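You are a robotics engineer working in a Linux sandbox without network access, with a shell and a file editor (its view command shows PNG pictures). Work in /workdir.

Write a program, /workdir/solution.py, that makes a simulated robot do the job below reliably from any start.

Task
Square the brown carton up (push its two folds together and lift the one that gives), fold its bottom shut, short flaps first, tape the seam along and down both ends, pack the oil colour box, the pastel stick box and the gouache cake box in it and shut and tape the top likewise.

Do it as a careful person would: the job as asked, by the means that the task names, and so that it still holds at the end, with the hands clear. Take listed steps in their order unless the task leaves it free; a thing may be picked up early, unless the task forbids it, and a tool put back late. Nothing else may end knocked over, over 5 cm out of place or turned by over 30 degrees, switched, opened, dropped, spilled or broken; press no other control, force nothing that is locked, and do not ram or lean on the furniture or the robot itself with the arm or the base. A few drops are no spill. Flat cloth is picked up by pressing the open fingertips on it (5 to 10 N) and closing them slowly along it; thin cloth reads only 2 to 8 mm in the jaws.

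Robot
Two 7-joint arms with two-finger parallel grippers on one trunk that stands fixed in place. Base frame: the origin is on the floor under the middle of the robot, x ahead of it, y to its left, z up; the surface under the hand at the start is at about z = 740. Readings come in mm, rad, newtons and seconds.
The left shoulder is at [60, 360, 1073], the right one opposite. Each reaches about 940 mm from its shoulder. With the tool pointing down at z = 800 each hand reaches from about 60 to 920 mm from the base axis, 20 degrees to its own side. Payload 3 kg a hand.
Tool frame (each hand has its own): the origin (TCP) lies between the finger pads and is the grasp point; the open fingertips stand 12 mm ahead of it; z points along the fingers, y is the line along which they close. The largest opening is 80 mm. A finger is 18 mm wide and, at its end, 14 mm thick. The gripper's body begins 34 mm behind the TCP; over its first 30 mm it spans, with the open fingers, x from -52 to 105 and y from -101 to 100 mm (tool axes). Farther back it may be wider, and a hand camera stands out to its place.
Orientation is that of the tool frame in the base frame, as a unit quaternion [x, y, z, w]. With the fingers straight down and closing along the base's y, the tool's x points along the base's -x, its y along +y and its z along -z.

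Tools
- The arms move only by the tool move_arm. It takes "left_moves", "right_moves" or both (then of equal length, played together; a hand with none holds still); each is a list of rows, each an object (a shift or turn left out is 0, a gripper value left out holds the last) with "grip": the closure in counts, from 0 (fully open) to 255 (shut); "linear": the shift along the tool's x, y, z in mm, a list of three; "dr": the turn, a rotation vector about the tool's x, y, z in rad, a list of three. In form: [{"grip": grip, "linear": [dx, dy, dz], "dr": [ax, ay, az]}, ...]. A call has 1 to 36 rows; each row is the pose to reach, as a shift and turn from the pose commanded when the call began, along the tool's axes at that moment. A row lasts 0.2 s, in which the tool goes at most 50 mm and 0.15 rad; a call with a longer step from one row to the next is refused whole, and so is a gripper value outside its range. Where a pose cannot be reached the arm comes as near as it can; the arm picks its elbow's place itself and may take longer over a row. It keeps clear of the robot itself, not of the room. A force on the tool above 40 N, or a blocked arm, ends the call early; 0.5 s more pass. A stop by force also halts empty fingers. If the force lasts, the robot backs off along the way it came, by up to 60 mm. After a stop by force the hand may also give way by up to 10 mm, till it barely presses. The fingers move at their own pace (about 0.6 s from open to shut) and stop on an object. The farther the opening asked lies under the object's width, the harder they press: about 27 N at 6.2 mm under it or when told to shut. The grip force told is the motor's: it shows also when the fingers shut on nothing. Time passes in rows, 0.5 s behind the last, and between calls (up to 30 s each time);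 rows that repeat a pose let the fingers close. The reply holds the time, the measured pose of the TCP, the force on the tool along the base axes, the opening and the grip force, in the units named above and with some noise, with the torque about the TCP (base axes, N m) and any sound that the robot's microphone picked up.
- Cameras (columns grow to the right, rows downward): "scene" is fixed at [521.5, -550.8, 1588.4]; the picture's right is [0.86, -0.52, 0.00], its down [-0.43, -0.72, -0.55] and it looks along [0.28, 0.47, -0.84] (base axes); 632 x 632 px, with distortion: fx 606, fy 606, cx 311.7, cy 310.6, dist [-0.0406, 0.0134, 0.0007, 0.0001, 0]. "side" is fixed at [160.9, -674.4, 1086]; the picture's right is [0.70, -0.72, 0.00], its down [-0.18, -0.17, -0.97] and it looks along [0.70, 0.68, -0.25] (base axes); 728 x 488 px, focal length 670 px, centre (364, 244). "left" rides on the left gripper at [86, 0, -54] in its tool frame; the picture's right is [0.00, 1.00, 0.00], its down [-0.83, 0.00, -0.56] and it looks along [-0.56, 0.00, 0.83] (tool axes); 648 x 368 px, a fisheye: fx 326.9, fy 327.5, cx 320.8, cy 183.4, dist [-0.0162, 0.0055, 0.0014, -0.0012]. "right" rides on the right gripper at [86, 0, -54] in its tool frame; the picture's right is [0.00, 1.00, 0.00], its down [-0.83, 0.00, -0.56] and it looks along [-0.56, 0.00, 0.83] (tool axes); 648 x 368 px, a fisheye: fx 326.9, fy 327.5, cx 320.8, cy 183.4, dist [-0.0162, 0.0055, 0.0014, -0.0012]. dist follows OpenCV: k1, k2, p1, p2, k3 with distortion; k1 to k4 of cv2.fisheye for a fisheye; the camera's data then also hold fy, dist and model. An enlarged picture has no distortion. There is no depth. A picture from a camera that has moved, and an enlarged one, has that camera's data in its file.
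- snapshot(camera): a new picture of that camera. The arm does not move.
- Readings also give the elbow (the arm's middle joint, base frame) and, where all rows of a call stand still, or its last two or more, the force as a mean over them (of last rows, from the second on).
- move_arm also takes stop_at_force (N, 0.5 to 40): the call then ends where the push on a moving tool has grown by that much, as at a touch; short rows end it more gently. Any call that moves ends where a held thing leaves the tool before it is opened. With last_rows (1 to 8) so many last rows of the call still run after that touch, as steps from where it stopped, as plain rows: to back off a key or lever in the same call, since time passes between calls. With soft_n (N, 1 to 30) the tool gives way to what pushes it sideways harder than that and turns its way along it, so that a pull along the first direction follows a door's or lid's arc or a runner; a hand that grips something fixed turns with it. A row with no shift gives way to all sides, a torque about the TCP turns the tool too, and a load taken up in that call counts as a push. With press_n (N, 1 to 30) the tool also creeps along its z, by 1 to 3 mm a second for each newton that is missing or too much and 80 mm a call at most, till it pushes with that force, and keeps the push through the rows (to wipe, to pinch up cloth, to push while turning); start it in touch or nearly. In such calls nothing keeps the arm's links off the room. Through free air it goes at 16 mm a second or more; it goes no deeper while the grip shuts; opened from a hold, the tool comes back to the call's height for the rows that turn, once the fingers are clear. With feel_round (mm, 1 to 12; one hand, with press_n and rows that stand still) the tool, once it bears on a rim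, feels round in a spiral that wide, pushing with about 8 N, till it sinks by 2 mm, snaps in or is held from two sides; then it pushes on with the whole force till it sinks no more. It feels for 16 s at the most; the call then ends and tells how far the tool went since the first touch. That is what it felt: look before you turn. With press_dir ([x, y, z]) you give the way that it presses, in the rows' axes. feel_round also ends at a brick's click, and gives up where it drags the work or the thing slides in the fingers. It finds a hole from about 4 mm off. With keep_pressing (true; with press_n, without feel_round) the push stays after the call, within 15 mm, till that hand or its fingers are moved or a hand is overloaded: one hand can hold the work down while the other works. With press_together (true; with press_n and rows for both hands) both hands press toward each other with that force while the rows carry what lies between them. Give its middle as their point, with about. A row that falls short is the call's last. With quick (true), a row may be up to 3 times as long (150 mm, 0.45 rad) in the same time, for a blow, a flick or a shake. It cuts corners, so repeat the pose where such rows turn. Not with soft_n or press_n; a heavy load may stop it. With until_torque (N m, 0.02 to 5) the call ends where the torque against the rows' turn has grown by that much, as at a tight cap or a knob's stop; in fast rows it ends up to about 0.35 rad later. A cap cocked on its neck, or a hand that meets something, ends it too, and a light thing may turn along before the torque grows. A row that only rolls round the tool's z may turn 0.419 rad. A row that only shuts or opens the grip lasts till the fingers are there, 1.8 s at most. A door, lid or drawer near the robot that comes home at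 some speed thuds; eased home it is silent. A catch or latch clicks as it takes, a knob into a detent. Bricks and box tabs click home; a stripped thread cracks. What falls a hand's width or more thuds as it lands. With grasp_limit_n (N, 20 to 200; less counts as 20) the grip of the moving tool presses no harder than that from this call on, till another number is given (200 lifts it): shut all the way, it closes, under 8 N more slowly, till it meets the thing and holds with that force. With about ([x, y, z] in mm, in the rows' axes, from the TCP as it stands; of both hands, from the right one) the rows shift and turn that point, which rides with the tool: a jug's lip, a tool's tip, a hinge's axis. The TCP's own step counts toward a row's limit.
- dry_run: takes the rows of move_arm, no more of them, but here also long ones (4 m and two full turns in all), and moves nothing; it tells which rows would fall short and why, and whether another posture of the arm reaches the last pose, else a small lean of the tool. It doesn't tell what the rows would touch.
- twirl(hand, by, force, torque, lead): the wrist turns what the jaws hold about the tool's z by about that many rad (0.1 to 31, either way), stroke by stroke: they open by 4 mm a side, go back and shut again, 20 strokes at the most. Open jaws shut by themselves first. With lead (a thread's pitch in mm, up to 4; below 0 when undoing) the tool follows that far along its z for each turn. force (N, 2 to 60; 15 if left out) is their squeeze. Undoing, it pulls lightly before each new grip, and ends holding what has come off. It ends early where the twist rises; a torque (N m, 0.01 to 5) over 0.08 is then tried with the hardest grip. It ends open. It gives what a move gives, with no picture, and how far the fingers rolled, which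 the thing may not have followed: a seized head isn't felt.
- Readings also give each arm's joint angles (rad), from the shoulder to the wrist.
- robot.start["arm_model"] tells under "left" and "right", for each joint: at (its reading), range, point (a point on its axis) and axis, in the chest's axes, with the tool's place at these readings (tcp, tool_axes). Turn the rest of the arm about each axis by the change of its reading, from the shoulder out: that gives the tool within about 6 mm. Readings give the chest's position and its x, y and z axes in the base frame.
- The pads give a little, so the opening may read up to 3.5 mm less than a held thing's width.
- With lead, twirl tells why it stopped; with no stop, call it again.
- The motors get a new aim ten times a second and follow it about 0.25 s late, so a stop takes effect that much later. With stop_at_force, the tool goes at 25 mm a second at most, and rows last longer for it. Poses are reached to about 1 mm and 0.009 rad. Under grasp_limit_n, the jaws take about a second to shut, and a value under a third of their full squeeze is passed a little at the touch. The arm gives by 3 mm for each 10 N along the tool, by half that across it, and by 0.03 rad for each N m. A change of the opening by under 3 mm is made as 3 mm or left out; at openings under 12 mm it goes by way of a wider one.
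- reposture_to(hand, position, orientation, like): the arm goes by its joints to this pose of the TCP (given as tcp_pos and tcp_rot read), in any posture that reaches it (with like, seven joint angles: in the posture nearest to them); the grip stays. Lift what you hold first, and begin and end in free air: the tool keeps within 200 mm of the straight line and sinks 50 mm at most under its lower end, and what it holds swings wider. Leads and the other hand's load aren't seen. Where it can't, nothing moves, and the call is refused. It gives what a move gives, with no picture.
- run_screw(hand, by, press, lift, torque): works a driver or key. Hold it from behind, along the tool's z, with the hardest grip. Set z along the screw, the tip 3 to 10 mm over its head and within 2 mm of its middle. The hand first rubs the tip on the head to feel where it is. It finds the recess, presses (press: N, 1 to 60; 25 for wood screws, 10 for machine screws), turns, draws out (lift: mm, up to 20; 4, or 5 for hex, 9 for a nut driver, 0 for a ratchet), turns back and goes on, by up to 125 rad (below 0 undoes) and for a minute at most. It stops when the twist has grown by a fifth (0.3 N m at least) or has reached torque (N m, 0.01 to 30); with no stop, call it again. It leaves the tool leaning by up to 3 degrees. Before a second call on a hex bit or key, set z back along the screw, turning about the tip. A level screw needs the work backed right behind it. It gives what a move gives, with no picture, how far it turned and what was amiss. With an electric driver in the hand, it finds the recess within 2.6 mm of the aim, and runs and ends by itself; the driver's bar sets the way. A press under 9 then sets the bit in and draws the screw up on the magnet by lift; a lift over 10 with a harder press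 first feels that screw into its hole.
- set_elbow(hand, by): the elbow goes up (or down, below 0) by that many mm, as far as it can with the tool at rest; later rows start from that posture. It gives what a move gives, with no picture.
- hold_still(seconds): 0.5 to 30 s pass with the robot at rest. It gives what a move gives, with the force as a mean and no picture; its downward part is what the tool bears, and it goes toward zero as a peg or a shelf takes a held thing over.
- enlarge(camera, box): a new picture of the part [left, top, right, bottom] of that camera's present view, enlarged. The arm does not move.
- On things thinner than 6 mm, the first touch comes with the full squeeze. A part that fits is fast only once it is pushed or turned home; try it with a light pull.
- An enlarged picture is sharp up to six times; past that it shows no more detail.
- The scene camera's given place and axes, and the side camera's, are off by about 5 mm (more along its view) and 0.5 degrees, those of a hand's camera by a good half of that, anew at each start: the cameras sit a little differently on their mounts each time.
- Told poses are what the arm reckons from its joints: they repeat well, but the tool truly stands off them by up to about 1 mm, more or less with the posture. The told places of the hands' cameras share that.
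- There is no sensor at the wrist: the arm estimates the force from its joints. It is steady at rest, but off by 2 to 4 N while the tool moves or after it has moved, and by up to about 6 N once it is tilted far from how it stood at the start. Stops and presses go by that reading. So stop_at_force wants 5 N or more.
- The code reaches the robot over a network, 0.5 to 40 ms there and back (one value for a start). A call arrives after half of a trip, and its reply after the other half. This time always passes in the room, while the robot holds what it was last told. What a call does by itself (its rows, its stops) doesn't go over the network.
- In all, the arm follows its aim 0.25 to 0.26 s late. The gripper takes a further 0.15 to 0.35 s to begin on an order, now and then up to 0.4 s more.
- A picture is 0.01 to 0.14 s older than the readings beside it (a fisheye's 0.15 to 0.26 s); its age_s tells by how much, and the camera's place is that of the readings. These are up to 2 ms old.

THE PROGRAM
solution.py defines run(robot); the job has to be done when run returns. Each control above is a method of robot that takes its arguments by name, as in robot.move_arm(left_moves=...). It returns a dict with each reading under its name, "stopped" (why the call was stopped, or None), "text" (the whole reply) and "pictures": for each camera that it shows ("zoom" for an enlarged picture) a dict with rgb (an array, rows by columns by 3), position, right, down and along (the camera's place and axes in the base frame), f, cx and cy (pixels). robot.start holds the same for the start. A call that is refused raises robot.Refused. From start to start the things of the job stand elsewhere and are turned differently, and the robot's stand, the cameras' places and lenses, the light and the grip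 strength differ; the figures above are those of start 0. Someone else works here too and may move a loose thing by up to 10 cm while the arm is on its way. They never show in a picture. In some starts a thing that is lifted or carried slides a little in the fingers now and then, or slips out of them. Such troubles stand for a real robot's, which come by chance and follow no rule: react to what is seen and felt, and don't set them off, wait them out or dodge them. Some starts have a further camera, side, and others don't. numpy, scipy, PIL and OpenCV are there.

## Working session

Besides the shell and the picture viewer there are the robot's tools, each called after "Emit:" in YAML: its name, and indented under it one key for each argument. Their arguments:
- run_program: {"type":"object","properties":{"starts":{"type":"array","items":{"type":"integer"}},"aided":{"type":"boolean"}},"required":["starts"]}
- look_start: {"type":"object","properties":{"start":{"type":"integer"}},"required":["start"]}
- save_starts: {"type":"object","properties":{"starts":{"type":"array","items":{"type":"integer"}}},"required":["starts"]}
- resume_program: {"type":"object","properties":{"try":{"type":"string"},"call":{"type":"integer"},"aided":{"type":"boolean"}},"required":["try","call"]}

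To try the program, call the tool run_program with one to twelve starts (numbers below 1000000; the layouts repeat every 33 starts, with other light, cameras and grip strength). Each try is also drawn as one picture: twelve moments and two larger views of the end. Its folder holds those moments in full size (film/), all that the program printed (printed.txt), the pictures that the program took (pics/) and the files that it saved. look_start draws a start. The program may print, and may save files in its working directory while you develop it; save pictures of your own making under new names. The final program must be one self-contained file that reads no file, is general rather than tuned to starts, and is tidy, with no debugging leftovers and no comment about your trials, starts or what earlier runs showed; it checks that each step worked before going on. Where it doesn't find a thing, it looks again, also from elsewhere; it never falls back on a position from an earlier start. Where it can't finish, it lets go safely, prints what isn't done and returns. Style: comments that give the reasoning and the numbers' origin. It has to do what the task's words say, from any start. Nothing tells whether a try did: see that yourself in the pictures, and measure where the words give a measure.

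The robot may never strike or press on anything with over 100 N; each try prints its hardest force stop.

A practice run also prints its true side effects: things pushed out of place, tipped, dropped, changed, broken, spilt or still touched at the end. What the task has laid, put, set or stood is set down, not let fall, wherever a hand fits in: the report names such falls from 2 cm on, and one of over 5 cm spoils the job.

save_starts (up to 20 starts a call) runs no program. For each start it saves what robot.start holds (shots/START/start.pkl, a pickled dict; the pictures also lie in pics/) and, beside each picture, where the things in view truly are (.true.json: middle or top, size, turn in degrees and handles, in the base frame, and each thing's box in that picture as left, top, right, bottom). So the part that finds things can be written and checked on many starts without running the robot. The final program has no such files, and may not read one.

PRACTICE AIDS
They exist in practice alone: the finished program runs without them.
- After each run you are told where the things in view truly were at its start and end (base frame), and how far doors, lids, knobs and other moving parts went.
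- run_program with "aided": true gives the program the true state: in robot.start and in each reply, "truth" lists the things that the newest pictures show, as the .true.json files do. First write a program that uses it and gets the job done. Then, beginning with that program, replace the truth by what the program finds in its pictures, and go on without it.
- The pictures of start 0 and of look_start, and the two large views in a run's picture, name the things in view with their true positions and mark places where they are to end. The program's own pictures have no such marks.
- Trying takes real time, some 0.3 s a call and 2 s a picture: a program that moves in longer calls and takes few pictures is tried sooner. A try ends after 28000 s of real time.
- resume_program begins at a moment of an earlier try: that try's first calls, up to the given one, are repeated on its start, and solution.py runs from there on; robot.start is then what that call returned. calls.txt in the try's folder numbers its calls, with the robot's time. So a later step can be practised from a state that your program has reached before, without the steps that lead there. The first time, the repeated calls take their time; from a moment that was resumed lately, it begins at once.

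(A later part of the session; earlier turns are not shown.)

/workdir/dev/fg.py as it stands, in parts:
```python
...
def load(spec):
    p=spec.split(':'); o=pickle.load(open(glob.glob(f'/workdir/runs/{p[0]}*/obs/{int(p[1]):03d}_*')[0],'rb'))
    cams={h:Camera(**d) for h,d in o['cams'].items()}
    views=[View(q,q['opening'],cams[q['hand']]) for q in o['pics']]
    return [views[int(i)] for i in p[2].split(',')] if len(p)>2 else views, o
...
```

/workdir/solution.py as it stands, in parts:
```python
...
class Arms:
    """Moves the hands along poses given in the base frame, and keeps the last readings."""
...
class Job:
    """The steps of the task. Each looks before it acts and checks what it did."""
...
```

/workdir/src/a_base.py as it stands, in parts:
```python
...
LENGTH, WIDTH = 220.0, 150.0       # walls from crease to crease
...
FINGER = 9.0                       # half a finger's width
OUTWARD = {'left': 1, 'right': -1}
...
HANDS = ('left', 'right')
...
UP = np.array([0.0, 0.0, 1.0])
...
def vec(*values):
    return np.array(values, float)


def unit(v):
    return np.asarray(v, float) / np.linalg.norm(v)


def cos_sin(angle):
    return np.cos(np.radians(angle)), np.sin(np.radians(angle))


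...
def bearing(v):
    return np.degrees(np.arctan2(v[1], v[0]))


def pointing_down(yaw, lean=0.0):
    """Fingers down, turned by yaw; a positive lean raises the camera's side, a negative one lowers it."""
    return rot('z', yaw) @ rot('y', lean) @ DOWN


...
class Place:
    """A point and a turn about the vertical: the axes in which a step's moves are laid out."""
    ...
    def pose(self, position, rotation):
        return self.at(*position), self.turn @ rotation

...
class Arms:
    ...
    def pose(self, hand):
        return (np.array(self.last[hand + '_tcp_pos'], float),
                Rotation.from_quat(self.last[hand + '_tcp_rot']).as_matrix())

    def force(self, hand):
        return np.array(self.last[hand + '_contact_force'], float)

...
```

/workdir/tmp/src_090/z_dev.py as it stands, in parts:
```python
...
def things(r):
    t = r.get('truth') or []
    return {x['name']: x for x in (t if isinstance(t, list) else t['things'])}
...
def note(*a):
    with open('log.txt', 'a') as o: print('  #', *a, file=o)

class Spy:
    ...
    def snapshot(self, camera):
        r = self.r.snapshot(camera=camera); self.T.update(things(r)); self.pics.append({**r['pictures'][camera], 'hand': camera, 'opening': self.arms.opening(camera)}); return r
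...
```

View /workdir/tmp/s519.png

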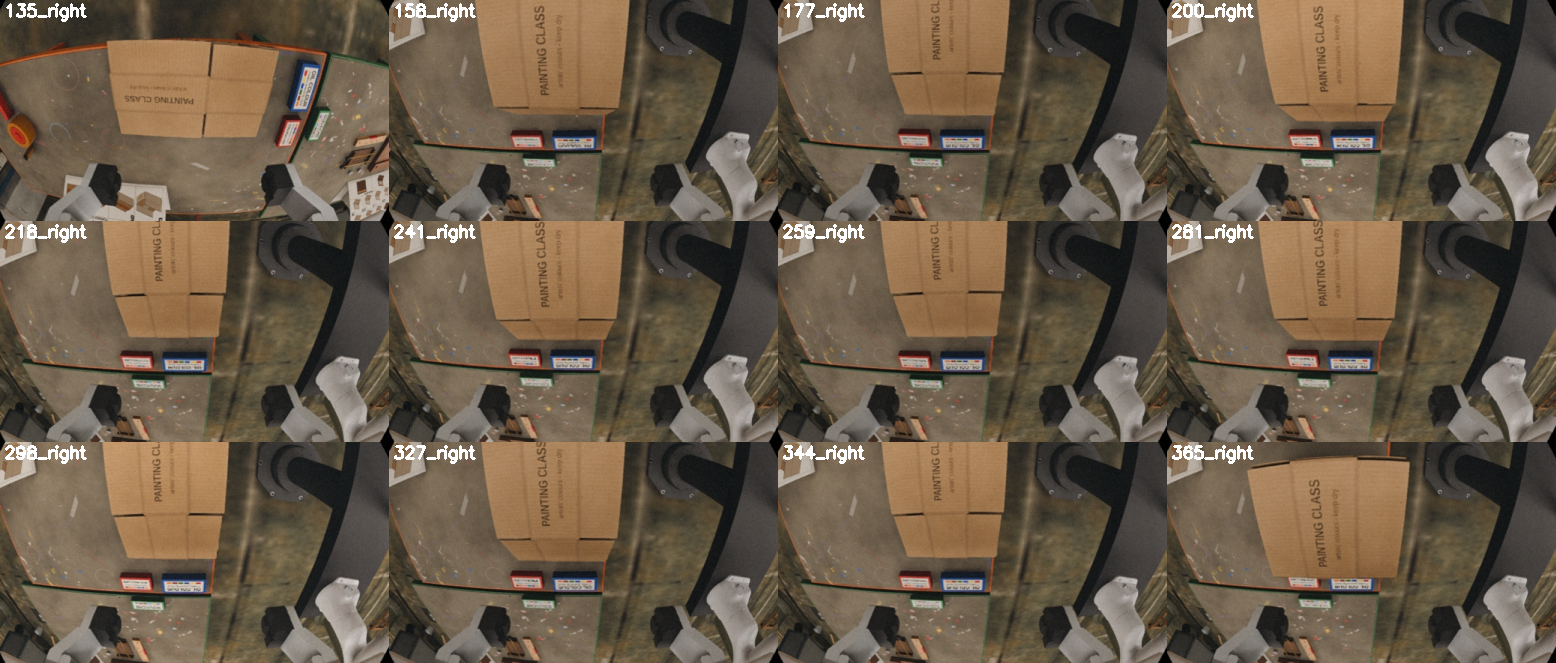

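```bash
cd /workdir; sed -n 1,40p src/z_dev.py | cut -c1-220; cat src/y_run.py | cut -c1-160; for r in 083 088; do for d in runs/${r}_start*; do echo -n "${d#runs/}:"; grep -o "lying\[[0-9]\] \[[^]]*\]" $d/log.txt | awk '{printf " %s", $NF}' | tr -d ']'; echo -n " | "; done; echo; done
```

```text
# ================= dev only
import json, os, pickle, sys, traceback
np.set_printoptions(precision=1, suppress=True, linewidth=200)
def things(r):
    t = r.get('truth') or []
    return {x['name']: x for x in (t if isinstance(t, list) else t['things'])}
def brief(T):
    c = T.get('brown carton', {}); g = lambda n: T.get('brown carton ' + n, {}).get('now', np.nan)
    return (f"C{np.array(c.get('centre', [0]), int)} y{c.get('yaw')} t{c.get('tilt')} phi{g('right wall'):.0f} b " + ' '.join(f"{g(w + ' bottom flap'):.0f}" for w in ('right', 'left', 'back', 'front'))
            + ' t ' + ' '.join(f"{g(w + ' top flap'):.0f}" for w in ('right', 'left', 'back', 'front')))
def roller_true(arms):
    T = things(arms.last); g = T.get('red tape gun')
    if not g or arms.holding['right'] != 'gun': return ''
    c, h = vec(*g['centre']), vec(*g['handles'][0]); p, r = arms.pose('right'); ty = r[:, 1]
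    d = c - h; ex = unit(d - (d @ ty) * ty)
    return f"TW{np.degrees(np.arcsin(ex @ r[:, 2])):.0f},{(c + 140.5 * ex - 51 * ty - p) @ r - (-179.5, -33.5, 0)}".replace(' ', '_')
_call0 = Arms._call
def _call(self, method, **a):
    _call0(self, method, **a)
    f = sys._getframe(1)
    while f.f_back and not isinstance(f.f_locals.get('self'), (Job, Eyes)): f = f.f_back
    hs = [h for h in HANDS if h + '_moves' in a or a.get('hand') == h] or HANDS
    extra = [l[:140] for l in self.last['text'].split('\n') if not l.startswith(('t:', 'left_', 'left j', 'right_', 'right j', 'chest', 'stops so'))]
    qs = lambda h: min(min(q - lo, hi - q) for q, lo, hi in zip(np.degrees(self.last[h + '_joint angles']), (-166, -101, -166, 4, -166, -35, -211), (166, 101, 166, 176, 166, 181, 121)))
    with open('log.txt', 'a') as o:
        print(f"{self.last['t']:.1f} {f.f_code.co_name}:{f.f_lineno}", *[f"{h[0].upper()}{self.pose(h)[0]}F{self.force(h)}o{self.opening(h):.1f}g{self.last[h + "_grasp_force"]:.0f}m{qs(h):.0f}" for h in hs], brief(things
Arms._call = _call
def keep(job, stage):
    st = {k: v for k, v in job.__dict__.items() if k not in ('arms', 'eyes') and not callable(v)}
    st = dict(stage=stage, t=job.arms.last['t'], job=plain(st), aim=dict(job.arms.aim), holding=dict(job.arms.holding), eyes={h: dict(c.__dict__) for h, c in job.eyes.cameras.items()},
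              pos=[job.arms.pose(h)[0] for h in HANDS])
    with open('states.pkl' if 'mock' in os.getcwd() else '/workdir/tmp/states.pkl', 'ab') as o: o.write(pickle.dumps(st))
    note(f"== {stage} at t={st['t']:.1f}")
def plain(x):
    if isinstance(x, Place): return ('@', type(x).__name__, dict(x.__dict__))
    if isinstance(x, dict): return {k: plain(v) for k, v in x.items()}
    return x
def unplain(x):

STOP = None
def staged(name):
    f0 = getattr(Job, name)
    def f(self, *a, **k):
        try: out = f0(self, *a, **k)
        except Stop: raise
        except Exception:
            if name in TOP: note(''.join(traceback.format_exc().splitlines(True)[-7:]))
            raise
        self.done = getattr(self, 'done', []) + [name]
        keep(self, name)
        if name == STOP: raise Stop
        return out
    setattr(Job, name, f)
class Stop(BaseException): pass
TOP = ('survey', 'clear_bench', 'erect', 'shut_and_tape', 'turn_over', 'pack')
for _n in TOP + ('square_up', 'crease_short_flap', 'centre', 'fold_long_flaps', 'hold_seam', 'tape', 'turn_round', 'slide_shut', 'tumble_gun', 'fetch_gun', 'spr
_run, _init = run, Job.__init__
def run(robot):
    def init(self, robot):
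        _init(self, robot); restore(self); todo = list(TOP[:5]) + ['pack', 'shut_and_tape']; skip = []
        for n in getattr(self, 'done', []):
            if n == todo[0]: skip.append(todo.pop(0))
        for n in set(skip):
            def once(n=n):
                if n in skip: return skip.remove(n)
                return getattr(Job, n)(self)
            self.__dict__[n] = once
        if skip and getattr(self, 'done')[-1] in ('tape', 'back_off', 'put_in', 'hold_seam') and self.carton: self.look()
    Job.__init__ = init
    with suppress(Stop): _run(robot)
083_start250: 69.7 | 083_start253: 71.5 | 083_start255: 69.4 | 083_start259:  | 083_start263: 70.9 | 083_start396: 69.9 | 083_start404: 49.7  54.3 45.3 39.4 65.1 | 083_start407: 69.5 | 083_start410: 71.1 | 083_start414: 73.1 | 083_start416: 68.4 | 083_start422: 73.7 | 
088_start429: 69.2 | 088_start430: 69.2 | 088_start434:  | 088_start435: 70.4 | 088_start438:  | 088_start443: 68.8 | 088_start448: 70.9 | 088_start452: 70.7 | 088_start453: 70.7 | 088_start455: 69.8 | 088_start456: 69.1 | 088_start459: 71.5 | 
```

```bash
cd /workdir; dev/lg 088:448 "square_up|lying" 14 210; for r in 089 090; do for d in runs/${r}_start*; do python3 - $d <<'E'
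import sys,glob,json
d=sys.argv[1]; n=0
for f in glob.glob(d+'/pics/*_left.json'):
    p=json.load(open(f))['position']
    n+= abs(p[2]-1174)<3 and int(f.split('/')[-1].split('_')[0])>20 and p[1]<330 and abs(json.load(open(f))['right'][0])>.9
print(d[-3:],n,end='; ')
E
done; done
```

```text
102.5 square_up:1217 L[662.5 194. 824.3]F[0.4 0.1 -0.9]o37.1g0m66 R[672.1 -227.8 822.6]F[-0.1 2.9 -2.7]o37.4g0m66 C[662 58 742] y-89.0 t0 phi2 b -0 0 0 0 t -0 0 0 0 
103.4 square_up:1220 L[663.2 194.3 792.]F[0.4 -0.4 -0.9]o37.1g0m64 R[672.3 -228.4 791.3]F[1.1 0.4 -2.4]o37.4g0m63 C[662 58 742] y-89.0 t0 phi2 b -0 0 0 0 t -0 0 0 0 
105.3 square_up:1221 L[663. 194. 756.7]F[1.1 -0.7 -0.1]o37.1g0m59 R[672.1 -228.7 756.6]F[1.3 0. -1.4]o37.4g0m59 C[662 58 742] y-89.0 t0 phi2 b -0 0 0 0 t -0 0 0 0 
106.3 square_up:1223 L[662.8 193.9 752.2]F[1.3 -0.5 1.1]o37.1g0m58 R[672.2 -228.8 752.1]F[-0.9 0.1 1.2]o37.1g0m58 C[662 58 742] y-89.0 t0 phi2 b -0 0 0 0 t -0 0 0 0 
108.2 square_up:1225 L[665.2 175.6 752.]F[0.8 27.2 3.3]o37.1g0m57 R[672.5 -211.4 752.3]F[-2.2 -29.7 4.4]o36.8g0m58 C[662 57 742] y-89.0 t0 phi2 b -0 0 0 0 t -0 0 0 0 
110.0 square_up:1226 L[664.4 175.8 768.9]F[-0.9 28.9 0.5]o37.1g0m60 R[672.3 -210.6 752.4]F[0.7 -29. -1.9]o36.8g0m58 C[662 58 750] y-89.0 t4 phi6 b -0 0 0 0 t -0 0 0 0 
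111.9 square_up:1227 L[663.8 169.9 812.7]F[-0.1 7.7 0.4]o37.1g0m65 R[671.3 -197.8 808.5]F[0.8 -5.6 -2.7]o37.4g1m65 C[662 55 772] y-89.0 t16 phi40 b -0 0 0 0 t 0 0 0 0 
116.2 square_up:1234 L[664.3 122.6 889.4]F[2.3 -2.8 -0.3]o37.1g0m63 R[669.3 -67. 896.9]F[1.7 -1.5 -2.7]o37.4g0m68 C[662 26 815] y-89.0 t42 phi133 b 0 0 0 0 t 0 0 0 0 
119.6 square_up:1236 L[663.5 177.6 785.2]F[0.9 -1.5 0.]o37.1g0m60 R[670.2 -127.7 882.6]F[-0.1 0.5 -0.8]o37.4g0m70 C[666 49 742] y-89.0 t0 phi70 b 0 0 0 0 t 0 0 0 0 
122.1 square_up:1237 L[662.2 223.3 815.8]F[-0.1 -2.4 -1.1]o37.1g0m62 R[671.2 -172. 947.8]F[-0.8 0.4 -2.8]o37.4g0m71 C[666 49 742] y-89.0 t0 phi70 b 0 0 0 0 t 0 0 0 0 
 # == square_up at t=122.1
 # 10 lying[2] [663.9 49.2 1.2 70.9] ERR [-2.1 0.2 0.2]
500 1; 501 5; 502 1; 503 3; 504 1; 505 1; 506 1; 507 1; 508 1; 509 1; 510 1; 511 1; 512 1; 513 1; 514 2; 515 1; 516 1; 517 1; 518 1; 519 11; 520 1; 521 1; 522 1; 523 1; 
```

```bash
cd /workdir; cp solution.py tmp/final_090.py; cat > dev/x3.py <<'E'

_both = Arms.both
def both(self, pose, *stations, **o):
    f = sys._getframe(1)
    if f.f_code.co_name != 'square_up' or len(stations) < 5: return _both(self, pose, *stations, **o)
    level = f.f_locals['level']
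    for a in (60, 75, 90, 98, 105, 113, 120, 131):
        _both(self, pose, level(a, np.interp(a, (60, 105), (4, 2))), **o)
        T = things(self.last)
        note(f"at {a}: " + ' '.join(f"{n[13:]}{T[n].get('centre')}" for n in T if n.endswith('wall')))
Arms.both = both
_sq = Job.square_up
def sq(self, angle):
    self.n = getattr(self, 'n', 0) + 1
    _sq(self, angle)
    if self.n > 1: raise Stop
Job.square_up = sq
def su(self, angle): raise Stop
Job.stand_up = su
E
dev/m "" dev/x3.py; python3 dev/mock.py 063_start18 | tail -2
```

```text
mock ended t 119 calls 74
```

Emit:
run_program:
  starts: [519,501]
  aided: true

```text
start 519: the program ran to its end; ended at 177 s after 123 calls; force stops 0; side effects: none; picture: runs/091_start519/film.png
truly, at the start (base frame, mm): brown carton middle [725.0, -235.0, 742.0], turned -90.0 degrees; oil colour box middle [628.0, 60.0, 755.0], turned -39.0 degrees; brown carton inside top [683.0, -235.0, 818.0], turned -90.0 degrees; pastel stick box middle [605.0, -68.0, 753.0], turned -94.0 degrees; gouache cake box middle [826.0, 48.0, 751.0], turned 85.0 degrees; brown carton back bottom flap middle [639.0, -385.0, 751.0], turned to 0.0 degrees (shut 90.0, open 0.0); brown carton front bottom flap middle [639.0, -235.0, 742.0], turned to 0.0 degrees (shut 90.0, open 0.0); brown carton right bottom flap middle [642.0, -420.0, 744.0], turned to -0.0 degrees (shut 90.0, open 0.0); brown carton left bottom flap middle [643.0, -200.0, 748.0], turned to 0.0 degrees (shut 90.0, open 0.0); brown carton back wall middle [725.0, -385.0, 751.0], turned to 178.0 degrees (shut 90.0, open 0.0); brown carton right wall middle [725.0, -420.0, 744.0], turned to 2.0 degrees (shut 90.0, open 0.0); brown carton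 left wall middle [725.0, -200.0, 748.0], turned to 2.0 degrees (shut 90.0, open 0.0)
truly, at the end (base frame, mm): brown carton middle [670.0, 47.0, 742.0], turned -90.0 degrees; oil colour box middle [634.0, 255.0, 755.0], turned 0.0 degrees; brown carton inside top [628.0, 47.0, 818.0], turned -90.0 degrees; pastel stick box middle [777.0, 254.0, 753.0], turned -180.0 degrees; gouache cake box middle [638.0, 354.0, 751.0], turned 0.0 degrees; brown carton left bottom flap middle [587.0, 136.0, 816.0], turned to 0.0 degrees (shut 90.0, open 0.0); brown carton left wall middle [669.0, 136.0, 816.0], turned to 72.0 degrees (shut 90.0, open 0.0); brown carton right bottom flap middle [587.0, -88.0, 814.0], turned to 0.0 degrees (shut 90.0, open 0.0); brown carton back bottom flap middle [583.0, 1.0, 888.0], turned to 0.1 degrees (shut 90.0, open 0.0); brown carton right wall middle [670.0, -88.0, 814.0], turned to 72.0 degrees (shut 90.0, open 0.0); brown carton left top flap middle [752.0, 136.0, 816.0], turned to 0.0 degrees (shut 90.0, open 0.0)
truly, parts that move: brown carton back bottom flap turns from 90 (shut) to 0 (open) degrees: 0 at the start, 0 to 0.1 on the way, 0.1 at the end; brown carton front bottom flap turns from 90 (shut) to 0 (open) degrees: 0 at the start, 0 to 0.1 on the way, 0.1 at the end; brown carton right bottom flap turns from 90 (shut) to 0 (open) degrees: -0 at the start, -0 to -0 on the way, 0 at the end; brown carton left bottom flap turns from 90 (shut) to 0 (open) degrees: 0 at the start, 0 to 0 on the way, 0 at the end; brown carton back wall turns from 90 (shut) to 0 (open) degrees: 178 at the start, 46.8 to 178 on the way, 108 at the end; brown carton right wall turns from 90 (shut) to 0 (open) degrees: 2 at the start, 2 to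 133.2 on the way, 72 at the end; brown carton left wall turns from 90 (shut) to 0 (open) degrees: 2 at the start, 2 to 133.2 on the way, 72 at the end; brown carton left top flap turns from 90 (shut) to 0 (open) degrees: 0 at the start, 0 to 0 on the way, 0 at the end

start 501: the program ran to its end; ended at 184 s after 131 calls; force stops 0; side effects: none; picture: runs/091_start501/film.png
truly, at the start (base frame, mm): brown carton middle [755.0, -257.0, 742.0], turned -109.0 degrees; oil colour box middle [607.0, -18.0, 755.0], turned 79.0 degrees; brown carton inside top [715.0, -243.0, 818.0], turned -109.0 degrees; pastel stick box middle [733.0, -43.0, 753.0], turned -80.0 degrees; gouache cake box middle [719.0, 120.0, 751.0], turned 103.0 degrees; brown carton back bottom flap middle [625.0, -371.0, 751.0], turned to 0.0 degrees (shut 90.0, open 0.0); brown carton right bottom flap middle [617.0, -405.0, 744.0], turned to -0.0 degrees (shut 90.0, open 0.0); brown carton left bottom flap middle [688.0, -197.0, 748.0], turned to 0.0 degrees (shut 90.0, open 0.0); brown carton front bottom flap middle [673.0, -229.0, 742.0], turned to 0.0 degrees (shut 90.0, open 0.0); brown carton back wall middle [706.0, -399.0, 751.0], turned to 178.0 degrees (shut 90.0, open 0.0); brown carton right wall middle [695.0, -432.0, 744.0], turned to 2.0 degrees (shut 90.0, open 0.0)
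truly, at the end (base frame, mm): brown carton middle [676.0, 61.0, 742.0], turned -90.0 degrees; oil colour box middle [636.0, 254.0, 755.0], turned 0.0 degrees; brown carton inside top [634.0, 61.0, 818.0], turned -90.0 degrees; pastel stick box middle [756.0, 354.0, 753.0], turned 0.0 degrees; gouache cake box middle [776.0, 255.0, 751.0], turned -180.0 degrees; brown carton left bottom flap middle [594.0, 147.0, 815.0], turned to 0.0 degrees (shut 90.0, open 0.0); brown carton left wall middle [676.0, 147.0, 815.0], turned to 70.0 degrees (shut 90.0, open 0.0); brown carton right bottom flap middle [593.0, -76.0, 813.0], turned to 0.0 degrees (shut 90.0, open 0.0); brown carton back bottom flap middle [589.0, 10.0, 886.0], turned to 0.1 degrees (shut 90.0, open 0.0); brown carton left top flap middle [758.0, 147.0, 815.0], turned to 0.0 degrees (shut 90.0, open 0.0)
truly, parts that move: brown carton back bottom flap turns from 90 (shut) to 0 (open) degrees: 0 at the start, 0 to 0.1 on the way, 0.1 at the end; brown carton right bottom flap turns from 90 (shut) to 0 (open) degrees: -0 at the start, -0 to -0 on the way, 0 at the end; brown carton left bottom flap turns from 90 (shut) to 0 (open) degrees: 0 at the start, 0 to 0 on the way, 0 at the end; brown carton front bottom flap turns from 90 (shut) to 0 (open) degrees: 0 at the start, 0 to 0.2 on the way, 0.2 at the end; brown carton back wall turns from 90 (shut) to 0 (open) degrees: 178 at the start, 47.4 to 178 on the way, 110 at the end; brown carton right wall turns from 90 (shut) to 0 (open) degrees: 2 at the start, 2 to 132.6 on the way, 70 at the end; brown carton left wall turns from 90 (shut) to 0 (open) degrees: 2 at the start, 2 to 132.6 on the way, 70 at the end; brown carton left top flap turns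 from 90 (shut) to 0 (open) degrees: 0 at the start, 0 to 0 on the way, 0 at the end
The gouache cake box slipped from the left hand.
The pastel stick box slipped from the left hand.
```

```bash
cd /workdir; for s in 519 501; do dev/lg 091:$s "square_up|at [0-9]+:" 25 330 | tail -22 | head -19 | sed 's/ b [-0-9 ]* t [-0-9 ]*//; s/o3[0-9.]*g[0-9]m[0-9]*//g; s/square_up:[0-9]*//' | grep -v "# at" ; echo; done
```

```text
140.9  L[670.2 180.5 752.7]F[1.3 30.2 2.1] R[670. -207. 752.3]F[-1.7 -30.3 5.2] C[0] yNone tNone phi2
142.7  L[670.4 179.9 769.1]F[1.9 30. -0.3] R[670.1 -207. 753.9]F[0.7 -29.3 -0.1] C[0] yNone tNone phi7
144.6  L[669.2 173. 813.2]F[2.7 10.1 0.8] R[668.9 -194.7 810.3]F[1.5 -6.3 -0.3] C[0] yNone tNone phi41
145.9  L[668.9 163.2 841.3]F[3.3 6.3 -1.4] R[668.7 -178.8 838.8]F[0. -4.9 -0.5] C[0] yNone tNone phi61
147.0  L[668.3 154.8 859.1]F[1. 4.4 -0.6] R[668.5 -162.5 857.2]F[1.5 -3.8 0.9] C[0] yNone tNone phi76
148.1  L[668.3 146.1 873.2]F[3.1 5.5 0.8] R[668.4 -142.1 874.1]F[-1.1 -2.6 1.9] C[0] yNone tNone phi92
149.0  L[667.7 140.1 879.5]F[1.4 3.1 0.1] R[667.7 -130.2 881.8]F[-1.8 -0.1 0.1] C[0] yNone tNone phi100
149.9  L[668.8 137.2 883.3]F[2.8 1.7 0.] R[667.6 -117.8 887.]F[-0.4 -2.4 0.5] C[0] yNone tNone phi107
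151.0  L[668.1 132.4 887.2]F[1.8 2.3 -0.3] R[668.3 -103.1 892.9]F[0.3 -1.7 0.2] C[0] yNone tNone phi115
151.9  L[668. 128.8 889.6]F[1.8 0.6 0.1] R[668.1 -88.8 896.]F[-0.8 0.1 -3.] C[0] yNone tNone phi122
153.2  L[667.8 126.4 889.8]F[1.5 2.4 0.3] R[668.1 -63.3 898.9]F[-1.9 -1.2 0.5] C[0] yNone tNone phi133

146.6  L[668.8 180.1 752.8]F[-0.3 28.9 1.] R[665.3 -208.1 752.3]F[-2.9 -31. 3.8] C[0] yNone tNone phi2
148.4  L[668.1 180. 769.6]F[0.3 29.2 0.3] R[665.8 -207.9 753.5]F[-1.5 -30.5 -1.] C[0] yNone tNone phi7
150.3  L[667. 172.6 813.5]F[0.2 4.5 0.3] R[664.8 -196.1 809.7]F[-0.1 -7.1 0.1] C[0] yNone tNone phi41
151.6  L[667.4 163. 841.8]F[1. 3.7 0.] R[665.6 -180.3 838.1]F[0.2 -4.1 -0.6] C[0] yNone tNone phi61
152.8  L[666.7 154.6 859.2]F[-1.8 3. -0.3] R[665. -164.2 856.8]F[0.7 -3.8 -1.] C[0] yNone tNone phi76
153.9  L[666.6 145.1 873.6]F[-1. 3.1 -0.9] R[665.3 -144.5 873.7]F[-0.4 -3. -0.2] C[0] yNone tNone phi91
154.8  L[667.1 140.7 880.4]F[-1.1 3.4 0.] R[665.7 -132.2 881.]F[-0.8 -1.6 0.] C[0] yNone tNone phi99
155.7  L[666.8 137.3 884.5]F[-1. 2.1 -1.5] R[665.3 -120.7 887.1]F[-0.2 -2. -0.2] C[0] yNone tNone phi106
156.7  L[667. 132.8 888.3]F[-0.6 2.7 -0.4] R[666.2 -105.4 893.1]F[-0.8 -1.9 -0.8] C[0] yNone tNone phi114
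157.6  L[667. 129.5 890.5]F[-0.6 2.5 -0.2] R[666.3 -90.9 896.3]F[-0.8 -1.3 -1.2] C[0] yNone tNone phi121
158.7  L[666.9 126.6 891.3]F[-1.7 1.9 0.4] R[666.8 -65.6 899.9]F[0.1 -1.6 0.] C[0] yNone tNone phi133
```

```bash
cd /workdir; sed -n 103,124p runs/090_start519/calls.txt | tr '\n' ';'; cat > tmp/probe.py <<'E'


def run(robot):
    arms = Arms(robot)
    def show(tag):
        T = {x['name']: x for x in arms.last['truth']}
        print(tag, [np.round(arms.pose(h)[0]).tolist() for h in HANDS], [np.round(arms.force(h)).tolist() for h in HANDS],
              {n[13:]: (t.get('centre'), t.get('now')) for n, t in T.items() if n.endswith('wall')})
    show('start')
    arms.last = robot.snapshot(camera='side'); show('seen')
    robot.snapshot(camera='scene')
E
cd src; cat a_base.py ../tmp/probe.py > ../solution.py
```

```text
103 140.7 s hold_still;104 140.7 s snapshot;105 143.4 s move_arm;106 144.5 s move_arm;107 146.0 s move_arm;108 147.3 s move_arm;109 148.3 s move_arm;110 150.6 s move_arm;111 151.6 s hold_still;112 151.6 s snapshot;113 155.7 s move_arm;114 157.2 s move_arm;115 159.8 s move_arm;116 160.8 s move_arm;117 162.7 s move_arm;118 164.4 s move_arm;119 166.3 s move_arm;120 170.6 s move_arm;121 173.9 s move_arm;122 176.4 s move_arm;123 177.9 s move_arm;124 180.3 s move_arm;
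```

Emit:
resume_program:
  try: "090_start519"
  call: 120
  aided: true

```text
start 519: the program crashed; ended at 171 s after 1 calls; force stops 0; side effects: cp carton is still touched; cp carton right is still touched; cp carton left is still touched; picture: runs/092_start519/film.png
truly, at the start (base frame, mm): brown carton middle [725.0, -235.0, 742.0], turned -90.0 degrees; oil colour box middle [628.0, 60.0, 755.0], turned -39.0 degrees; brown carton inside top [683.0, -235.0, 818.0], turned -90.0 degrees; pastel stick box middle [605.0, -68.0, 753.0], turned -94.0 degrees; gouache cake box middle [826.0, 48.0, 751.0], turned 85.0 degrees; brown carton back bottom flap middle [639.0, -385.0, 751.0], turned to 0.0 degrees (shut 90.0, open 0.0); brown carton front bottom flap middle [639.0, -235.0, 742.0], turned to 0.0 degrees (shut 90.0, open 0.0); brown carton right bottom flap middle [642.0, -420.0, 744.0], turned to -0.0 degrees (shut 90.0, open 0.0); brown carton left bottom flap middle [643.0, -200.0, 748.0], turned to 0.0 degrees (shut 90.0, open 0.0); brown carton back wall middle [725.0, -385.0, 751.0], turned to 178.0 degrees (shut 90.0, open 0.0); brown carton right wall middle [725.0, -420.0, 744.0], turned to 2.0 degrees (shut 90.0, open 0.0); brown carton left wall middle [725.0, -200.0, 748.0], turned to 2.0 degrees (shut 90.0, open 0.0)
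truly, at the end (base frame, mm): brown carton middle [670.0, 64.0, 835.0], turned -91.0 degrees; oil colour box middle [636.0, 256.0, 755.0], turned 0.0 degrees; brown carton inside top [627.0, 4.0, 882.0], turned -91.0 degrees; pastel stick box middle [777.0, 254.0, 753.0], turned -180.0 degrees; gouache cake box middle [757.0, 354.0, 751.0], turned 0.0 degrees; brown carton right wall middle [668.0, -31.0, 820.0], turned to 123.5 degrees (shut 90.0, open 0.0); brown carton left wall middle [671.0, 108.0, 995.0], turned to 123.5 degrees (shut 90.0, open 0.0); brown carton back wall middle [669.0, 14.0, 980.0], turned to 56.5 degrees (shut 90.0, open 0.0); brown carton front bottom flap middle [584.0, 66.0, 835.0], turned to 0.0 degrees (shut 90.0, open 0.0); brown carton right bottom flap middle [586.0, -29.0, 820.0], turned to -0.0 degrees (shut 90.0, open 0.0); brown carton front top flap middle [757.0, 62.0, 835.0], turned to 0.0 degrees (shut 90.0, open 0.0); brown carton right top flap middle [751.0, -33.0, 820.0], turned to -0.0 degrees (shut 90.0, open 0.0); brown carton left bottom flap middle [589.0, 110.0, 994.0], turned to 0.0 degrees (shut 90.0, open 0.0); brown carton left top flap middle [753.0, 106.0, 995.0], turned to 0.0 degrees (shut 90.0, open 0.0); brown carton back bottom flap middle [582.0, 16.0, 979.0], turned to 0.0 degrees (shut 90.0, open 0.0); brown carton back top flap middle [755.0, 11.0, 980.0], turned to 0.0 degrees (shut 90.0, open 0.0)
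truly, parts that move: brown carton back bottom flap turns from 90 (shut) to 0 (open) degrees: 0 at the start, 0 to 0 on the way, 0 at the end; brown carton front bottom flap turns from 90 (shut) to 0 (open) degrees: 0 at the start, 0 to 0 on the way, 0 at the end; brown carton right bottom flap turns from 90 (shut) to 0 (open) degrees: -0 at the start, -0 to -0 on the way, -0 at the end; brown carton left bottom flap turns from 90 (shut) to 0 (open) degrees: 0 at the start, 0 to 0 on the way, 0 at the end; brown carton back wall turns from 90 (shut) to 0 (open) degrees: 178 at the start, 56.5 to 178 on the way, 56.5 at the end; brown carton right wall turns from 90 (shut) to 0 (open) degrees: 2 at the start, 2 to 123.5 on the way, 123.5 at the end; brown carton left wall turns from 90 (shut) to 0 (open) degrees: 2 at the start, 2 to 123.5 on the way, 123.5 at the end; brown carton left top flap turns from 90 (shut) to 0 (open) degrees: 0 at the start, 0 to 0 on the way, 0 at the end
start [[666.0, 123.0, 890.0], [662.0, -66.0, 899.0]] [[0.0, 2.0, 0.0], [0.0, -1.0, -1.0]] {'right wall': ([668.0, -31.0, 820.0], 123.5), 'left wall': ([671.0, 108.0, 995.0], 123.5), 'back wall': ([669.0, 13.0, 980.0], 56.5)}
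Traceback (most recent call last):
  File "solution.py", line 299, in run
    arms.last = robot.snapshot(camera='side'); show('seen')
                                               ~~~~^^^^^^^^
  File "solution.py", line 296, in show
    print(tag, [np.round(arms.pose(h)[0]).tolist() for h in HANDS], [np.round(arms.force(h)).tolist() for h in HANDS],
                         ~~~~~~~~~^^^
  File "solution.py", line 148, in pose
    return (np.array(self.last[hand + '_tcp_pos'], float),
                     ~~~~~~~~~^^^^^^^^^^^^^^^^^^^
KeyError: 'left_tcp_pos'
```

```bash
cd /workdir; cat > dev/sq.py <<'E'
import sys
probe='''
STEP=10;LEAN=40;PAUSE=0;ANGLE=1;LOW=9.5
'''+sys.argv[1]+'''
def run(robot):
    arms = Arms(robot)
    def show(tag):
        T = {x['name']: x for x in arms.last['truth']}
        print(tag, np.round(arms.force('left')[1:]), np.round(arms.force('right')[1:]), [(n[13:18], t.get('centre')[1:], t.get('now')) for n, t in T.items() if n.endswith(('right wall','back wall'))])
    crease = Place(vec(0,0,0),0)
    def finger(hand, left, right, press, above=0.0):
        folds = {'left': LENGTH * vec(0, *cos_sin(left)), 'right': WIDTH * vec(0, *cos_sin(180 - right))}
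        inward = unit(folds['right'] - folds['left']) * OUTWARD[hand]
        lean = max(0, (right if hand == 'left' else left) - (LEAN if hand == 'left' else 40))
        rotation = pointing_down(-90 * OUTWARD[hand], -lean)
        on_side = rotation @ vec(FINGER + 3, 0, -LOW if hand == 'left' else -6)
        return crease.pose(folds[hand] + on_side + press * inward + above * UP, rotation)
    def level(angle, press):
        cos, sin = cos_sin(angle)
        left = np.degrees(np.arctan2(WIDTH * sin, LENGTH + WIDTH * cos))
        return left, angle - left, press
    l, r = (arms.pose(h)[0] for h in HANDS)
    crease.yaw = bearing(l - r) - 90
    crease.origin = (l + r - finger('left',0,ANGLE,-14)[0] - finger('right',0,ANGLE,-14)[0]) / 2 * vec(1,1,0) + 743.5 * UP
    print(crease, l - finger('left',0,ANGLE,-14)[0], r - finger('right',0,ANGLE,-14)[0])
    if ANGLE < 2:
        arms.both(finger, (0, 1, 19), step=5)
        arms.both(finger, (2.5, 1, 19), (5, 2, 19), step=4)
        arms.both(finger, (8, 6, 14), level(40, 6), step=10)
    else:
        arms.both(finger, (0, ANGLE, 5), (0, 40, 6), level(45, 6), step=6)
    show('half')
    st = [level(a, np.interp(a, (60, 105), (4, 2))) for a in ((60, 75, 90, 98, 105, 113, 120, 131) if PAUSE else (60, 90, 105, 120, 131))]
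    for part in ([[s] for s in st] if PAUSE else [st]):
        arms.both(finger, *part, step=STEP); show('open')
    arms.both(finger, (36, 80, 2), (28, 72, 2), (19, 67, 2), (10, 64, 2), step=10, turn=4); show('eased')
    arms.both(finger, (9, 64, -12), (9, 64, -35, 10), (9, 64, -45, 50), step=10); show('end')
'''
open('/workdir/solution.py','w').write(open('/workdir/src/a_base.py').read()+probe)
E
python3 dev/sq.py 'ANGLE=18'; sed -n 150,156p runs/090_start519/calls.txt | tr '\n' ';'
```

```text
150 224.2 s move_arm;151 226.5 s move_arm;152 229.6 s move_arm;153 231.0 s move_arm;154 232.9 s move_arm;155 233.8 s move_arm;156 239.8 s move_arm;
```

Emit:
resume_program:
  try: "090_start519"
  call: 155
  aided: true

```text
start 519: the program ran to its end; ended at 250 s after 4 calls; force stops 0; side effects: none; picture: runs/093_start519/film.png
truly, at the start (base frame, mm): brown carton middle [725.0, -235.0, 742.0], turned -90.0 degrees; oil colour box middle [628.0, 60.0, 755.0], turned -39.0 degrees; brown carton inside top [683.0, -235.0, 818.0], turned -90.0 degrees; pastel stick box middle [605.0, -68.0, 753.0], turned -94.0 degrees; gouache cake box middle [826.0, 48.0, 751.0], turned 85.0 degrees; brown carton back bottom flap middle [639.0, -385.0, 751.0], turned to 0.0 degrees (shut 90.0, open 0.0); brown carton front bottom flap middle [639.0, -235.0, 742.0], turned to 0.0 degrees (shut 90.0, open 0.0); brown carton right bottom flap middle [642.0, -420.0, 744.0], turned to -0.0 degrees (shut 90.0, open 0.0); brown carton left bottom flap middle [643.0, -200.0, 748.0], turned to 0.0 degrees (shut 90.0, open 0.0); brown carton back wall middle [725.0, -385.0, 751.0], turned to 178.0 degrees (shut 90.0, open 0.0); brown carton right wall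 middle [725.0, -420.0, 744.0], turned to 2.0 degrees (shut 90.0, open 0.0); brown carton left wall middle [725.0, -200.0, 748.0], turned to 2.0 degrees (shut 90.0, open 0.0)
truly, at the end (base frame, mm): brown carton middle [669.0, 79.0, 742.0], turned -91.0 degrees; oil colour box middle [636.0, 256.0, 755.0], turned 0.0 degrees; brown carton inside top [627.0, 79.0, 818.0], turned -91.0 degrees; pastel stick box middle [777.0, 254.0, 753.0], turned -180.0 degrees; gouache cake box middle [757.0, 354.0, 751.0], turned 0.0 degrees; brown carton left wall middle [669.0, 133.0, 794.0], turned to 40.1 degrees (shut 90.0, open 0.0); brown carton left bottom flap middle [587.0, 134.0, 793.0], turned to 0.2 degrees (shut 90.0, open 0.0); brown carton left top flap middle [752.0, 131.0, 793.0], turned to 0.1 degrees (shut 90.0, open 0.0); brown carton back wall middle [667.0, -36.0, 842.0], turned to 139.9 degrees (shut 90.0, open 0.0); brown carton right wall middle [666.0, -90.0, 791.0], turned to 40.1 degrees (shut 90.0, open 0.0); brown carton back bottom flap middle [581.0, -35.0, 842.0], turned to 0.1 degrees (shut 90.0, open 0.0); brown carton front bottom flap middle [582.0, 80.0, 742.0], turned to 0.0 degrees (shut 90.0, open 0.0); brown carton front top flap middle [755.0, 77.0, 742.0], turned to 0.0 degrees (shut 90.0, open 0.0); brown carton back top flap middle [753.0, -37.0, 842.0], turned to 0.1 degrees (shut 90.0, open 0.0); brown carton right bottom flap middle [584.0, -89.0, 790.0], turned to 0.0 degrees (shut 90.0, open 0.0); brown carton right top flap middle [749.0, -91.0, 791.0], turned to 0.0 degrees (shut 90.0, open 0.0)
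truly, parts that move: brown carton back bottom flap turns from 90 (shut) to 0 (open) degrees: 0 at the start, 0 to 0.1 on the way, 0.1 at the end; brown carton front bottom flap turns from 90 (shut) to 0 (open) degrees: 0 at the start, 0 to 0 on the way, 0 at the end; brown carton right bottom flap turns from 90 (shut) to 0 (open) degrees: -0 at the start, -0 to -0 on the way, 0 at the end; brown carton left bottom flap turns from 90 (shut) to 0 (open) degrees: 0 at the start, 0 to 0.2 on the way, 0.2 at the end; brown carton back wall turns from 90 (shut) to 0 (open) degrees: 178 at the start, 56.5 to 178 on the way, 139.9 at the end; brown carton right wall turns from 90 (shut) to 0 (open) degrees: 2 at the start, 2 to 123.5 on the way, 40.1 at the end; brown carton left wall turns from 90 (shut) to 0 (open) degrees: 2 at the start, 2 to 123.5 on the way, 40.1 at the end; brown carton front top flap turns from 90 (shut) to 0 (open) degrees: 0 at the start, 0 to 0 on the way, 0 at the end
Place(origin=array([665.2475005 , -44.86525601, 743.5       ]), yaw=np.float64(-0.966809040541591)) [0.00359843 0.21323239 1.17494591] [-3.59842505e-03 -2.13232387e-01 -4.32749507e+00]
half [ 3. -1.] [1. 1.] [('right', [-112.0, 783.0], 51.7), ('back ', [-69.0, 862.0], 128.3)]
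open [ 0. -1.] [1. 1.] [('back ', [-36.0, 842.0], 139.9), ('right', [-90.0, 791.0], 40.1)]
eased [-0.  0.] [2. 0.] [('back ', [-36.0, 842.0], 139.9), ('right', [-90.0, 791.0], 40.1)]
end [0. 0.] [1. 0.] [('back ', [-36.0, 842.0], 139.9), ('right', [-90.0, 791.0], 40.1)]
```

```bash
cd /workdir && dev/final && cmp solution.py tmp/final_090.py && echo same && wc -l solution.py && grep -n "def square_up" -A 140 src/c_steps.py
```

```text
same
1882 solution.py
285:    def square_up(self, angle):
286-        """Pushes the folds together, lifts the one that gives, and opens the sleeve from this angle to past square.
287-
288-        A crease springs back to about half of its largest bend, so the sleeve is opened far past 90. For that it
289-        rests on its lower middle crease as a diamond; its two lower walls rise by `left` and `right` degrees.
290-        """
291-        arms = self.arms
292-        crease = Place(self.sleeve.at(0, -LENGTH / 2, 3.5), self.sleeve.yaw)
293-
294-        def finger(hand, left, right, press, above=0.0):
295-            folds = {'left': LENGTH * vec(0, *cos_sin(left)), 'right': WIDTH * vec(0, *cos_sin(180 - right))}
296-            inward = unit(folds['right'] - folds['left']) * OUTWARD[hand]
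297-            # Past 40 degrees the hand leans out, or its body would meet the upper wall that rises beside it.
298-            lean = max(0, (right if hand == 'left' else left) - 40)
299-            rotation = pointing_down(-90 * OUTWARD[hand], -lean)
300-            on_side = rotation @ vec(FINGER + 3, 0, -9.5 if hand == 'left' else -6)    # the fold bulges by 3
301-            return crease.pose(folds[hand] + on_side + press * inward + above * UP, rotation)
302-
303-        def level(angle, press):
304-            cos, sin = cos_sin(angle)
305-            left = np.degrees(np.arctan2(WIDTH * sin, LENGTH + WIDTH * cos))
306-            return left, angle - left, press
307-
308-        # Both fingers of a hand stand within the 88 mm that the short walls are high.
309-        arms.travel_together({hand: (finger(hand, 0, angle, -14, 70)[0], crease.yaw - 90 * OUTWARD[hand], 0)
310-                              for hand in HANDS}, opening=37)
311-        arms.trim(*HANDS)
312-        arms.both(finger, (0, angle, -14, 40))
313-        if arms.both(finger, (0, angle, -14, 5), step=8, until_force=12):
314-            raise Trouble('the fingers came down on something, not beside the folds')
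315-        arms.both(finger, (0, angle, -14), step=2.5)
316-        if self.flat:
317-            arms.both(finger, (0, 1, self.squeeze), step=5)
318-            arms.both(finger, (2.5, 1, self.squeeze), (5, 2, self.squeeze), step=4)
319-            arms.both(finger, (8, 6, 14), level(40, 6), step=10)
320-            if (arms.force('left') - arms.force('right')) @ crease.turn[:, 1] / 2 > 14:
321-                arms.both(finger, (3, 2, 3), (0, 1, -14), (0, 1, -14, 70), step=10)
322-                self.squeeze = min(self.squeeze + 2.5, 23.5)      # the hands stop at 40 N
323-                return
324-        else:
325-            arms.both(finger, (0, angle, 5), (0, 40, 6), level(45, 6), step=6)
326-        arms.both(finger, *(level(a, np.interp(a, (60, 105), (4, 2))) for a in (60, 90, 105, 120, 131)), step=10)
327-        # Ease it down on its long wall while its spring still holds it between the fingers.
328-        arms.both(finger, (36, 80, 2), (28, 72, 2), (19, 67, 2), (10, 64, 2), step=10, turn=4)
329-        arms.both(finger, (9, 64, -12), (9, 64, -35, 10), (9, 64, -45, 50), step=10)
330-
331-    def stand_up(self, angle):
332-        """Takes the lying sleeve by its upper bottom flap and stands it bottom up, its seam away from the robot."""
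333-        arms, sleeve = self.arms, self.sleeve
334-        cos, sin = cos_sin(angle)
335-        level = rot('y', -90) @ pointing_down(90)           # pointing away from the robot, closing up and down
336-        depth = 26.0
337-        grasp = vec(-WALL / 2 - FLAP + depth, -WIDTH * cos, WIDTH * sin + 5)
338-        arms.travel('right', sleeve.at(-110, -120, 260), 90, opening=50)
339-        arms.go('right', sleeve.pose(grasp + vec(-65, -100, 70), rot('y', -45) @ pointing_down(90)),
340-                sleeve.pose(grasp + vec(-60, 0, 0), level))
341-        arms.go('right', sleeve.pose(grasp, level), step=20)
342-        arms.grip('right', 0, limit=20)
343-        if not 1.5 < arms.opening('right') < 6:
344-            arms.grip('right', 50)
345-            raise Trouble('the flap was missed')
346-        arms.holding['right'] = 'carton'
347-        # It is still 17 out of square. The first short flap will square it, which turns it by that and shifts it.
348-        place = Place(self.spot.at(-3, -20), self.spot.yaw + 15)
349-        foot = place.at(-21, -SIDE + 3, RIM_INVERTED + FLAP - depth)
350-        arms.go('right', sleeve.pose(grasp + 80 * UP, level), step=30)
351-        arms.go('right', (vec(foot[0] - 30, 30, 1020), rot('y', -45) @ pointing_down(90)),
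352-                (vec(foot[0] + 15, -20, 1015), pointing_down(90)), (foot + 35 * UP, pointing_down(place.yaw)),
353-                step=35, turn=6)
354-        arms.go('right', (foot - 8 * UP, None), step=5, until_force=7)
355-        arms.holding['right'] = None
356-        arms.grip('right', 34)
357-        arms.shift('right', 80 * UP)
358-        self.carton = Standing(place.at(0, 0, RIM_INVERTED), place.yaw, -17.0)
359-
360-    def erect(self):
361-        for _ in range(9):
362-            if self.carton:
363-                return self.look()
364-            angle = 2.0
365-            if self.sleeve:
366-                self.sleeve, angle = self.eyes.lying(self.sleeve)
367-                self.flat = Place(self.sleeve.at(0, -WIDTH / 2), self.sleeve.yaw) if angle < 9 else None
368-                self.arms.park(*HANDS)
369-            if self.flat:
370-                self.lay_out_flat()
371-                self.sleeve, angle = Place(self.flat.at(0, WIDTH / 2), self.flat.yaw), 1.0
372-            goal = Place(self.laid.at(0, WIDTH / 2), self.laid.yaw)
373-            if angle > 60:
374-                self.stand_up(angle)
375-                continue
376-            if angle > 32 or not self.sleeve.is_near(goal, 24, 8):
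377-                self.press_flat(angle, goal)
378-            else:
379-                self.square_up(max(angle - 2, 1))       # a finger that is too low still meets the raised fold
380-            self.arms.park(*HANDS)
381-        raise Trouble('the carton does not open')
382-
383-    # ------------------------------------------------------------ shutting an end
384-
385-    def look(self, flaps=None, hands=HANDS):
386-        """Measures the standing carton anew; flaps are the angles that they should have by now."""
387-        if flaps is not None:
388-            self.carton.flaps = vec(*flaps)
389-        self.carton = self.eyes.standing(self.carton, hands)
390-        return self.carton
391-
392-    def make_way(self, for_hand):
393-        other = 'right' if for_hand == 'left' else 'left'
394-        self.arms.go(other, (self.carton.at(-50, OUTWARD[other] * 260, 200), None))
395-
396-    def crease_short_flap(self, hand):
397-        """Bends the near (left hand) or far (right hand) short flap in to 120, so that it stays at about 60.
398-
399-        The empty carton slides under half a newton, so the fingertips bear down on the flap's edge as they lead it.
400-        The hand works 33 off the middle, where a long flap passes between its body and its camera.
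401-        """
402-        arms, carton, side = self.arms, self.carton, OUTWARD[hand]
403-        index = 0 if hand == 'left' else 1
404-        across = rot('z', carton.skew)
405-        hinge = vec(-side * END, 0, -SHORT_DROP) + across @ vec(0, side * 33, 0)
406-        rotation = pointing_down(-90 * side)
407-
408-        def on_edge(angle, above=0.0):
409-            cos, sin = cos_sin(angle)
410-            press = np.interp(angle, (20, 45), (3, 0))
411-            point = across @ vec(side * (FLAP * sin - CARD / 2 * cos - 4), 0, FLAP * cos + CARD / 2 * sin)
412-            return carton.pose(hinge + point + (TIP - press + above) * UP, rotation)
413-
414-        begin = carton.flaps[index]
415-        if begin < 30:
416-            self.make_way(hand)
417-            arms.travel(hand, on_edge(begin, 35)[0], carton.yaw - 90 * side, opening=2)
418-            arms.trim(hand)
419-            arms.go(hand, on_edge(begin, 8), step=20)
420-            arms.go(hand, *(on_edge(a) for a in np.linspace(begin, 90, 13)), step=8)
421-            arms.go(hand, *(on_edge(a, 4) for a in (75, 60, 45)), on_edge(45, 80), step=20)
422-            flaps = carton.flaps.copy()
423-            flaps[index] = 45
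424-            carton.origin = carton.at(0, -1.5 * carton.skew)
425-            carton.yaw, carton.skew = carton.yaw + carton.skew, 0.2 * carton.skew
```

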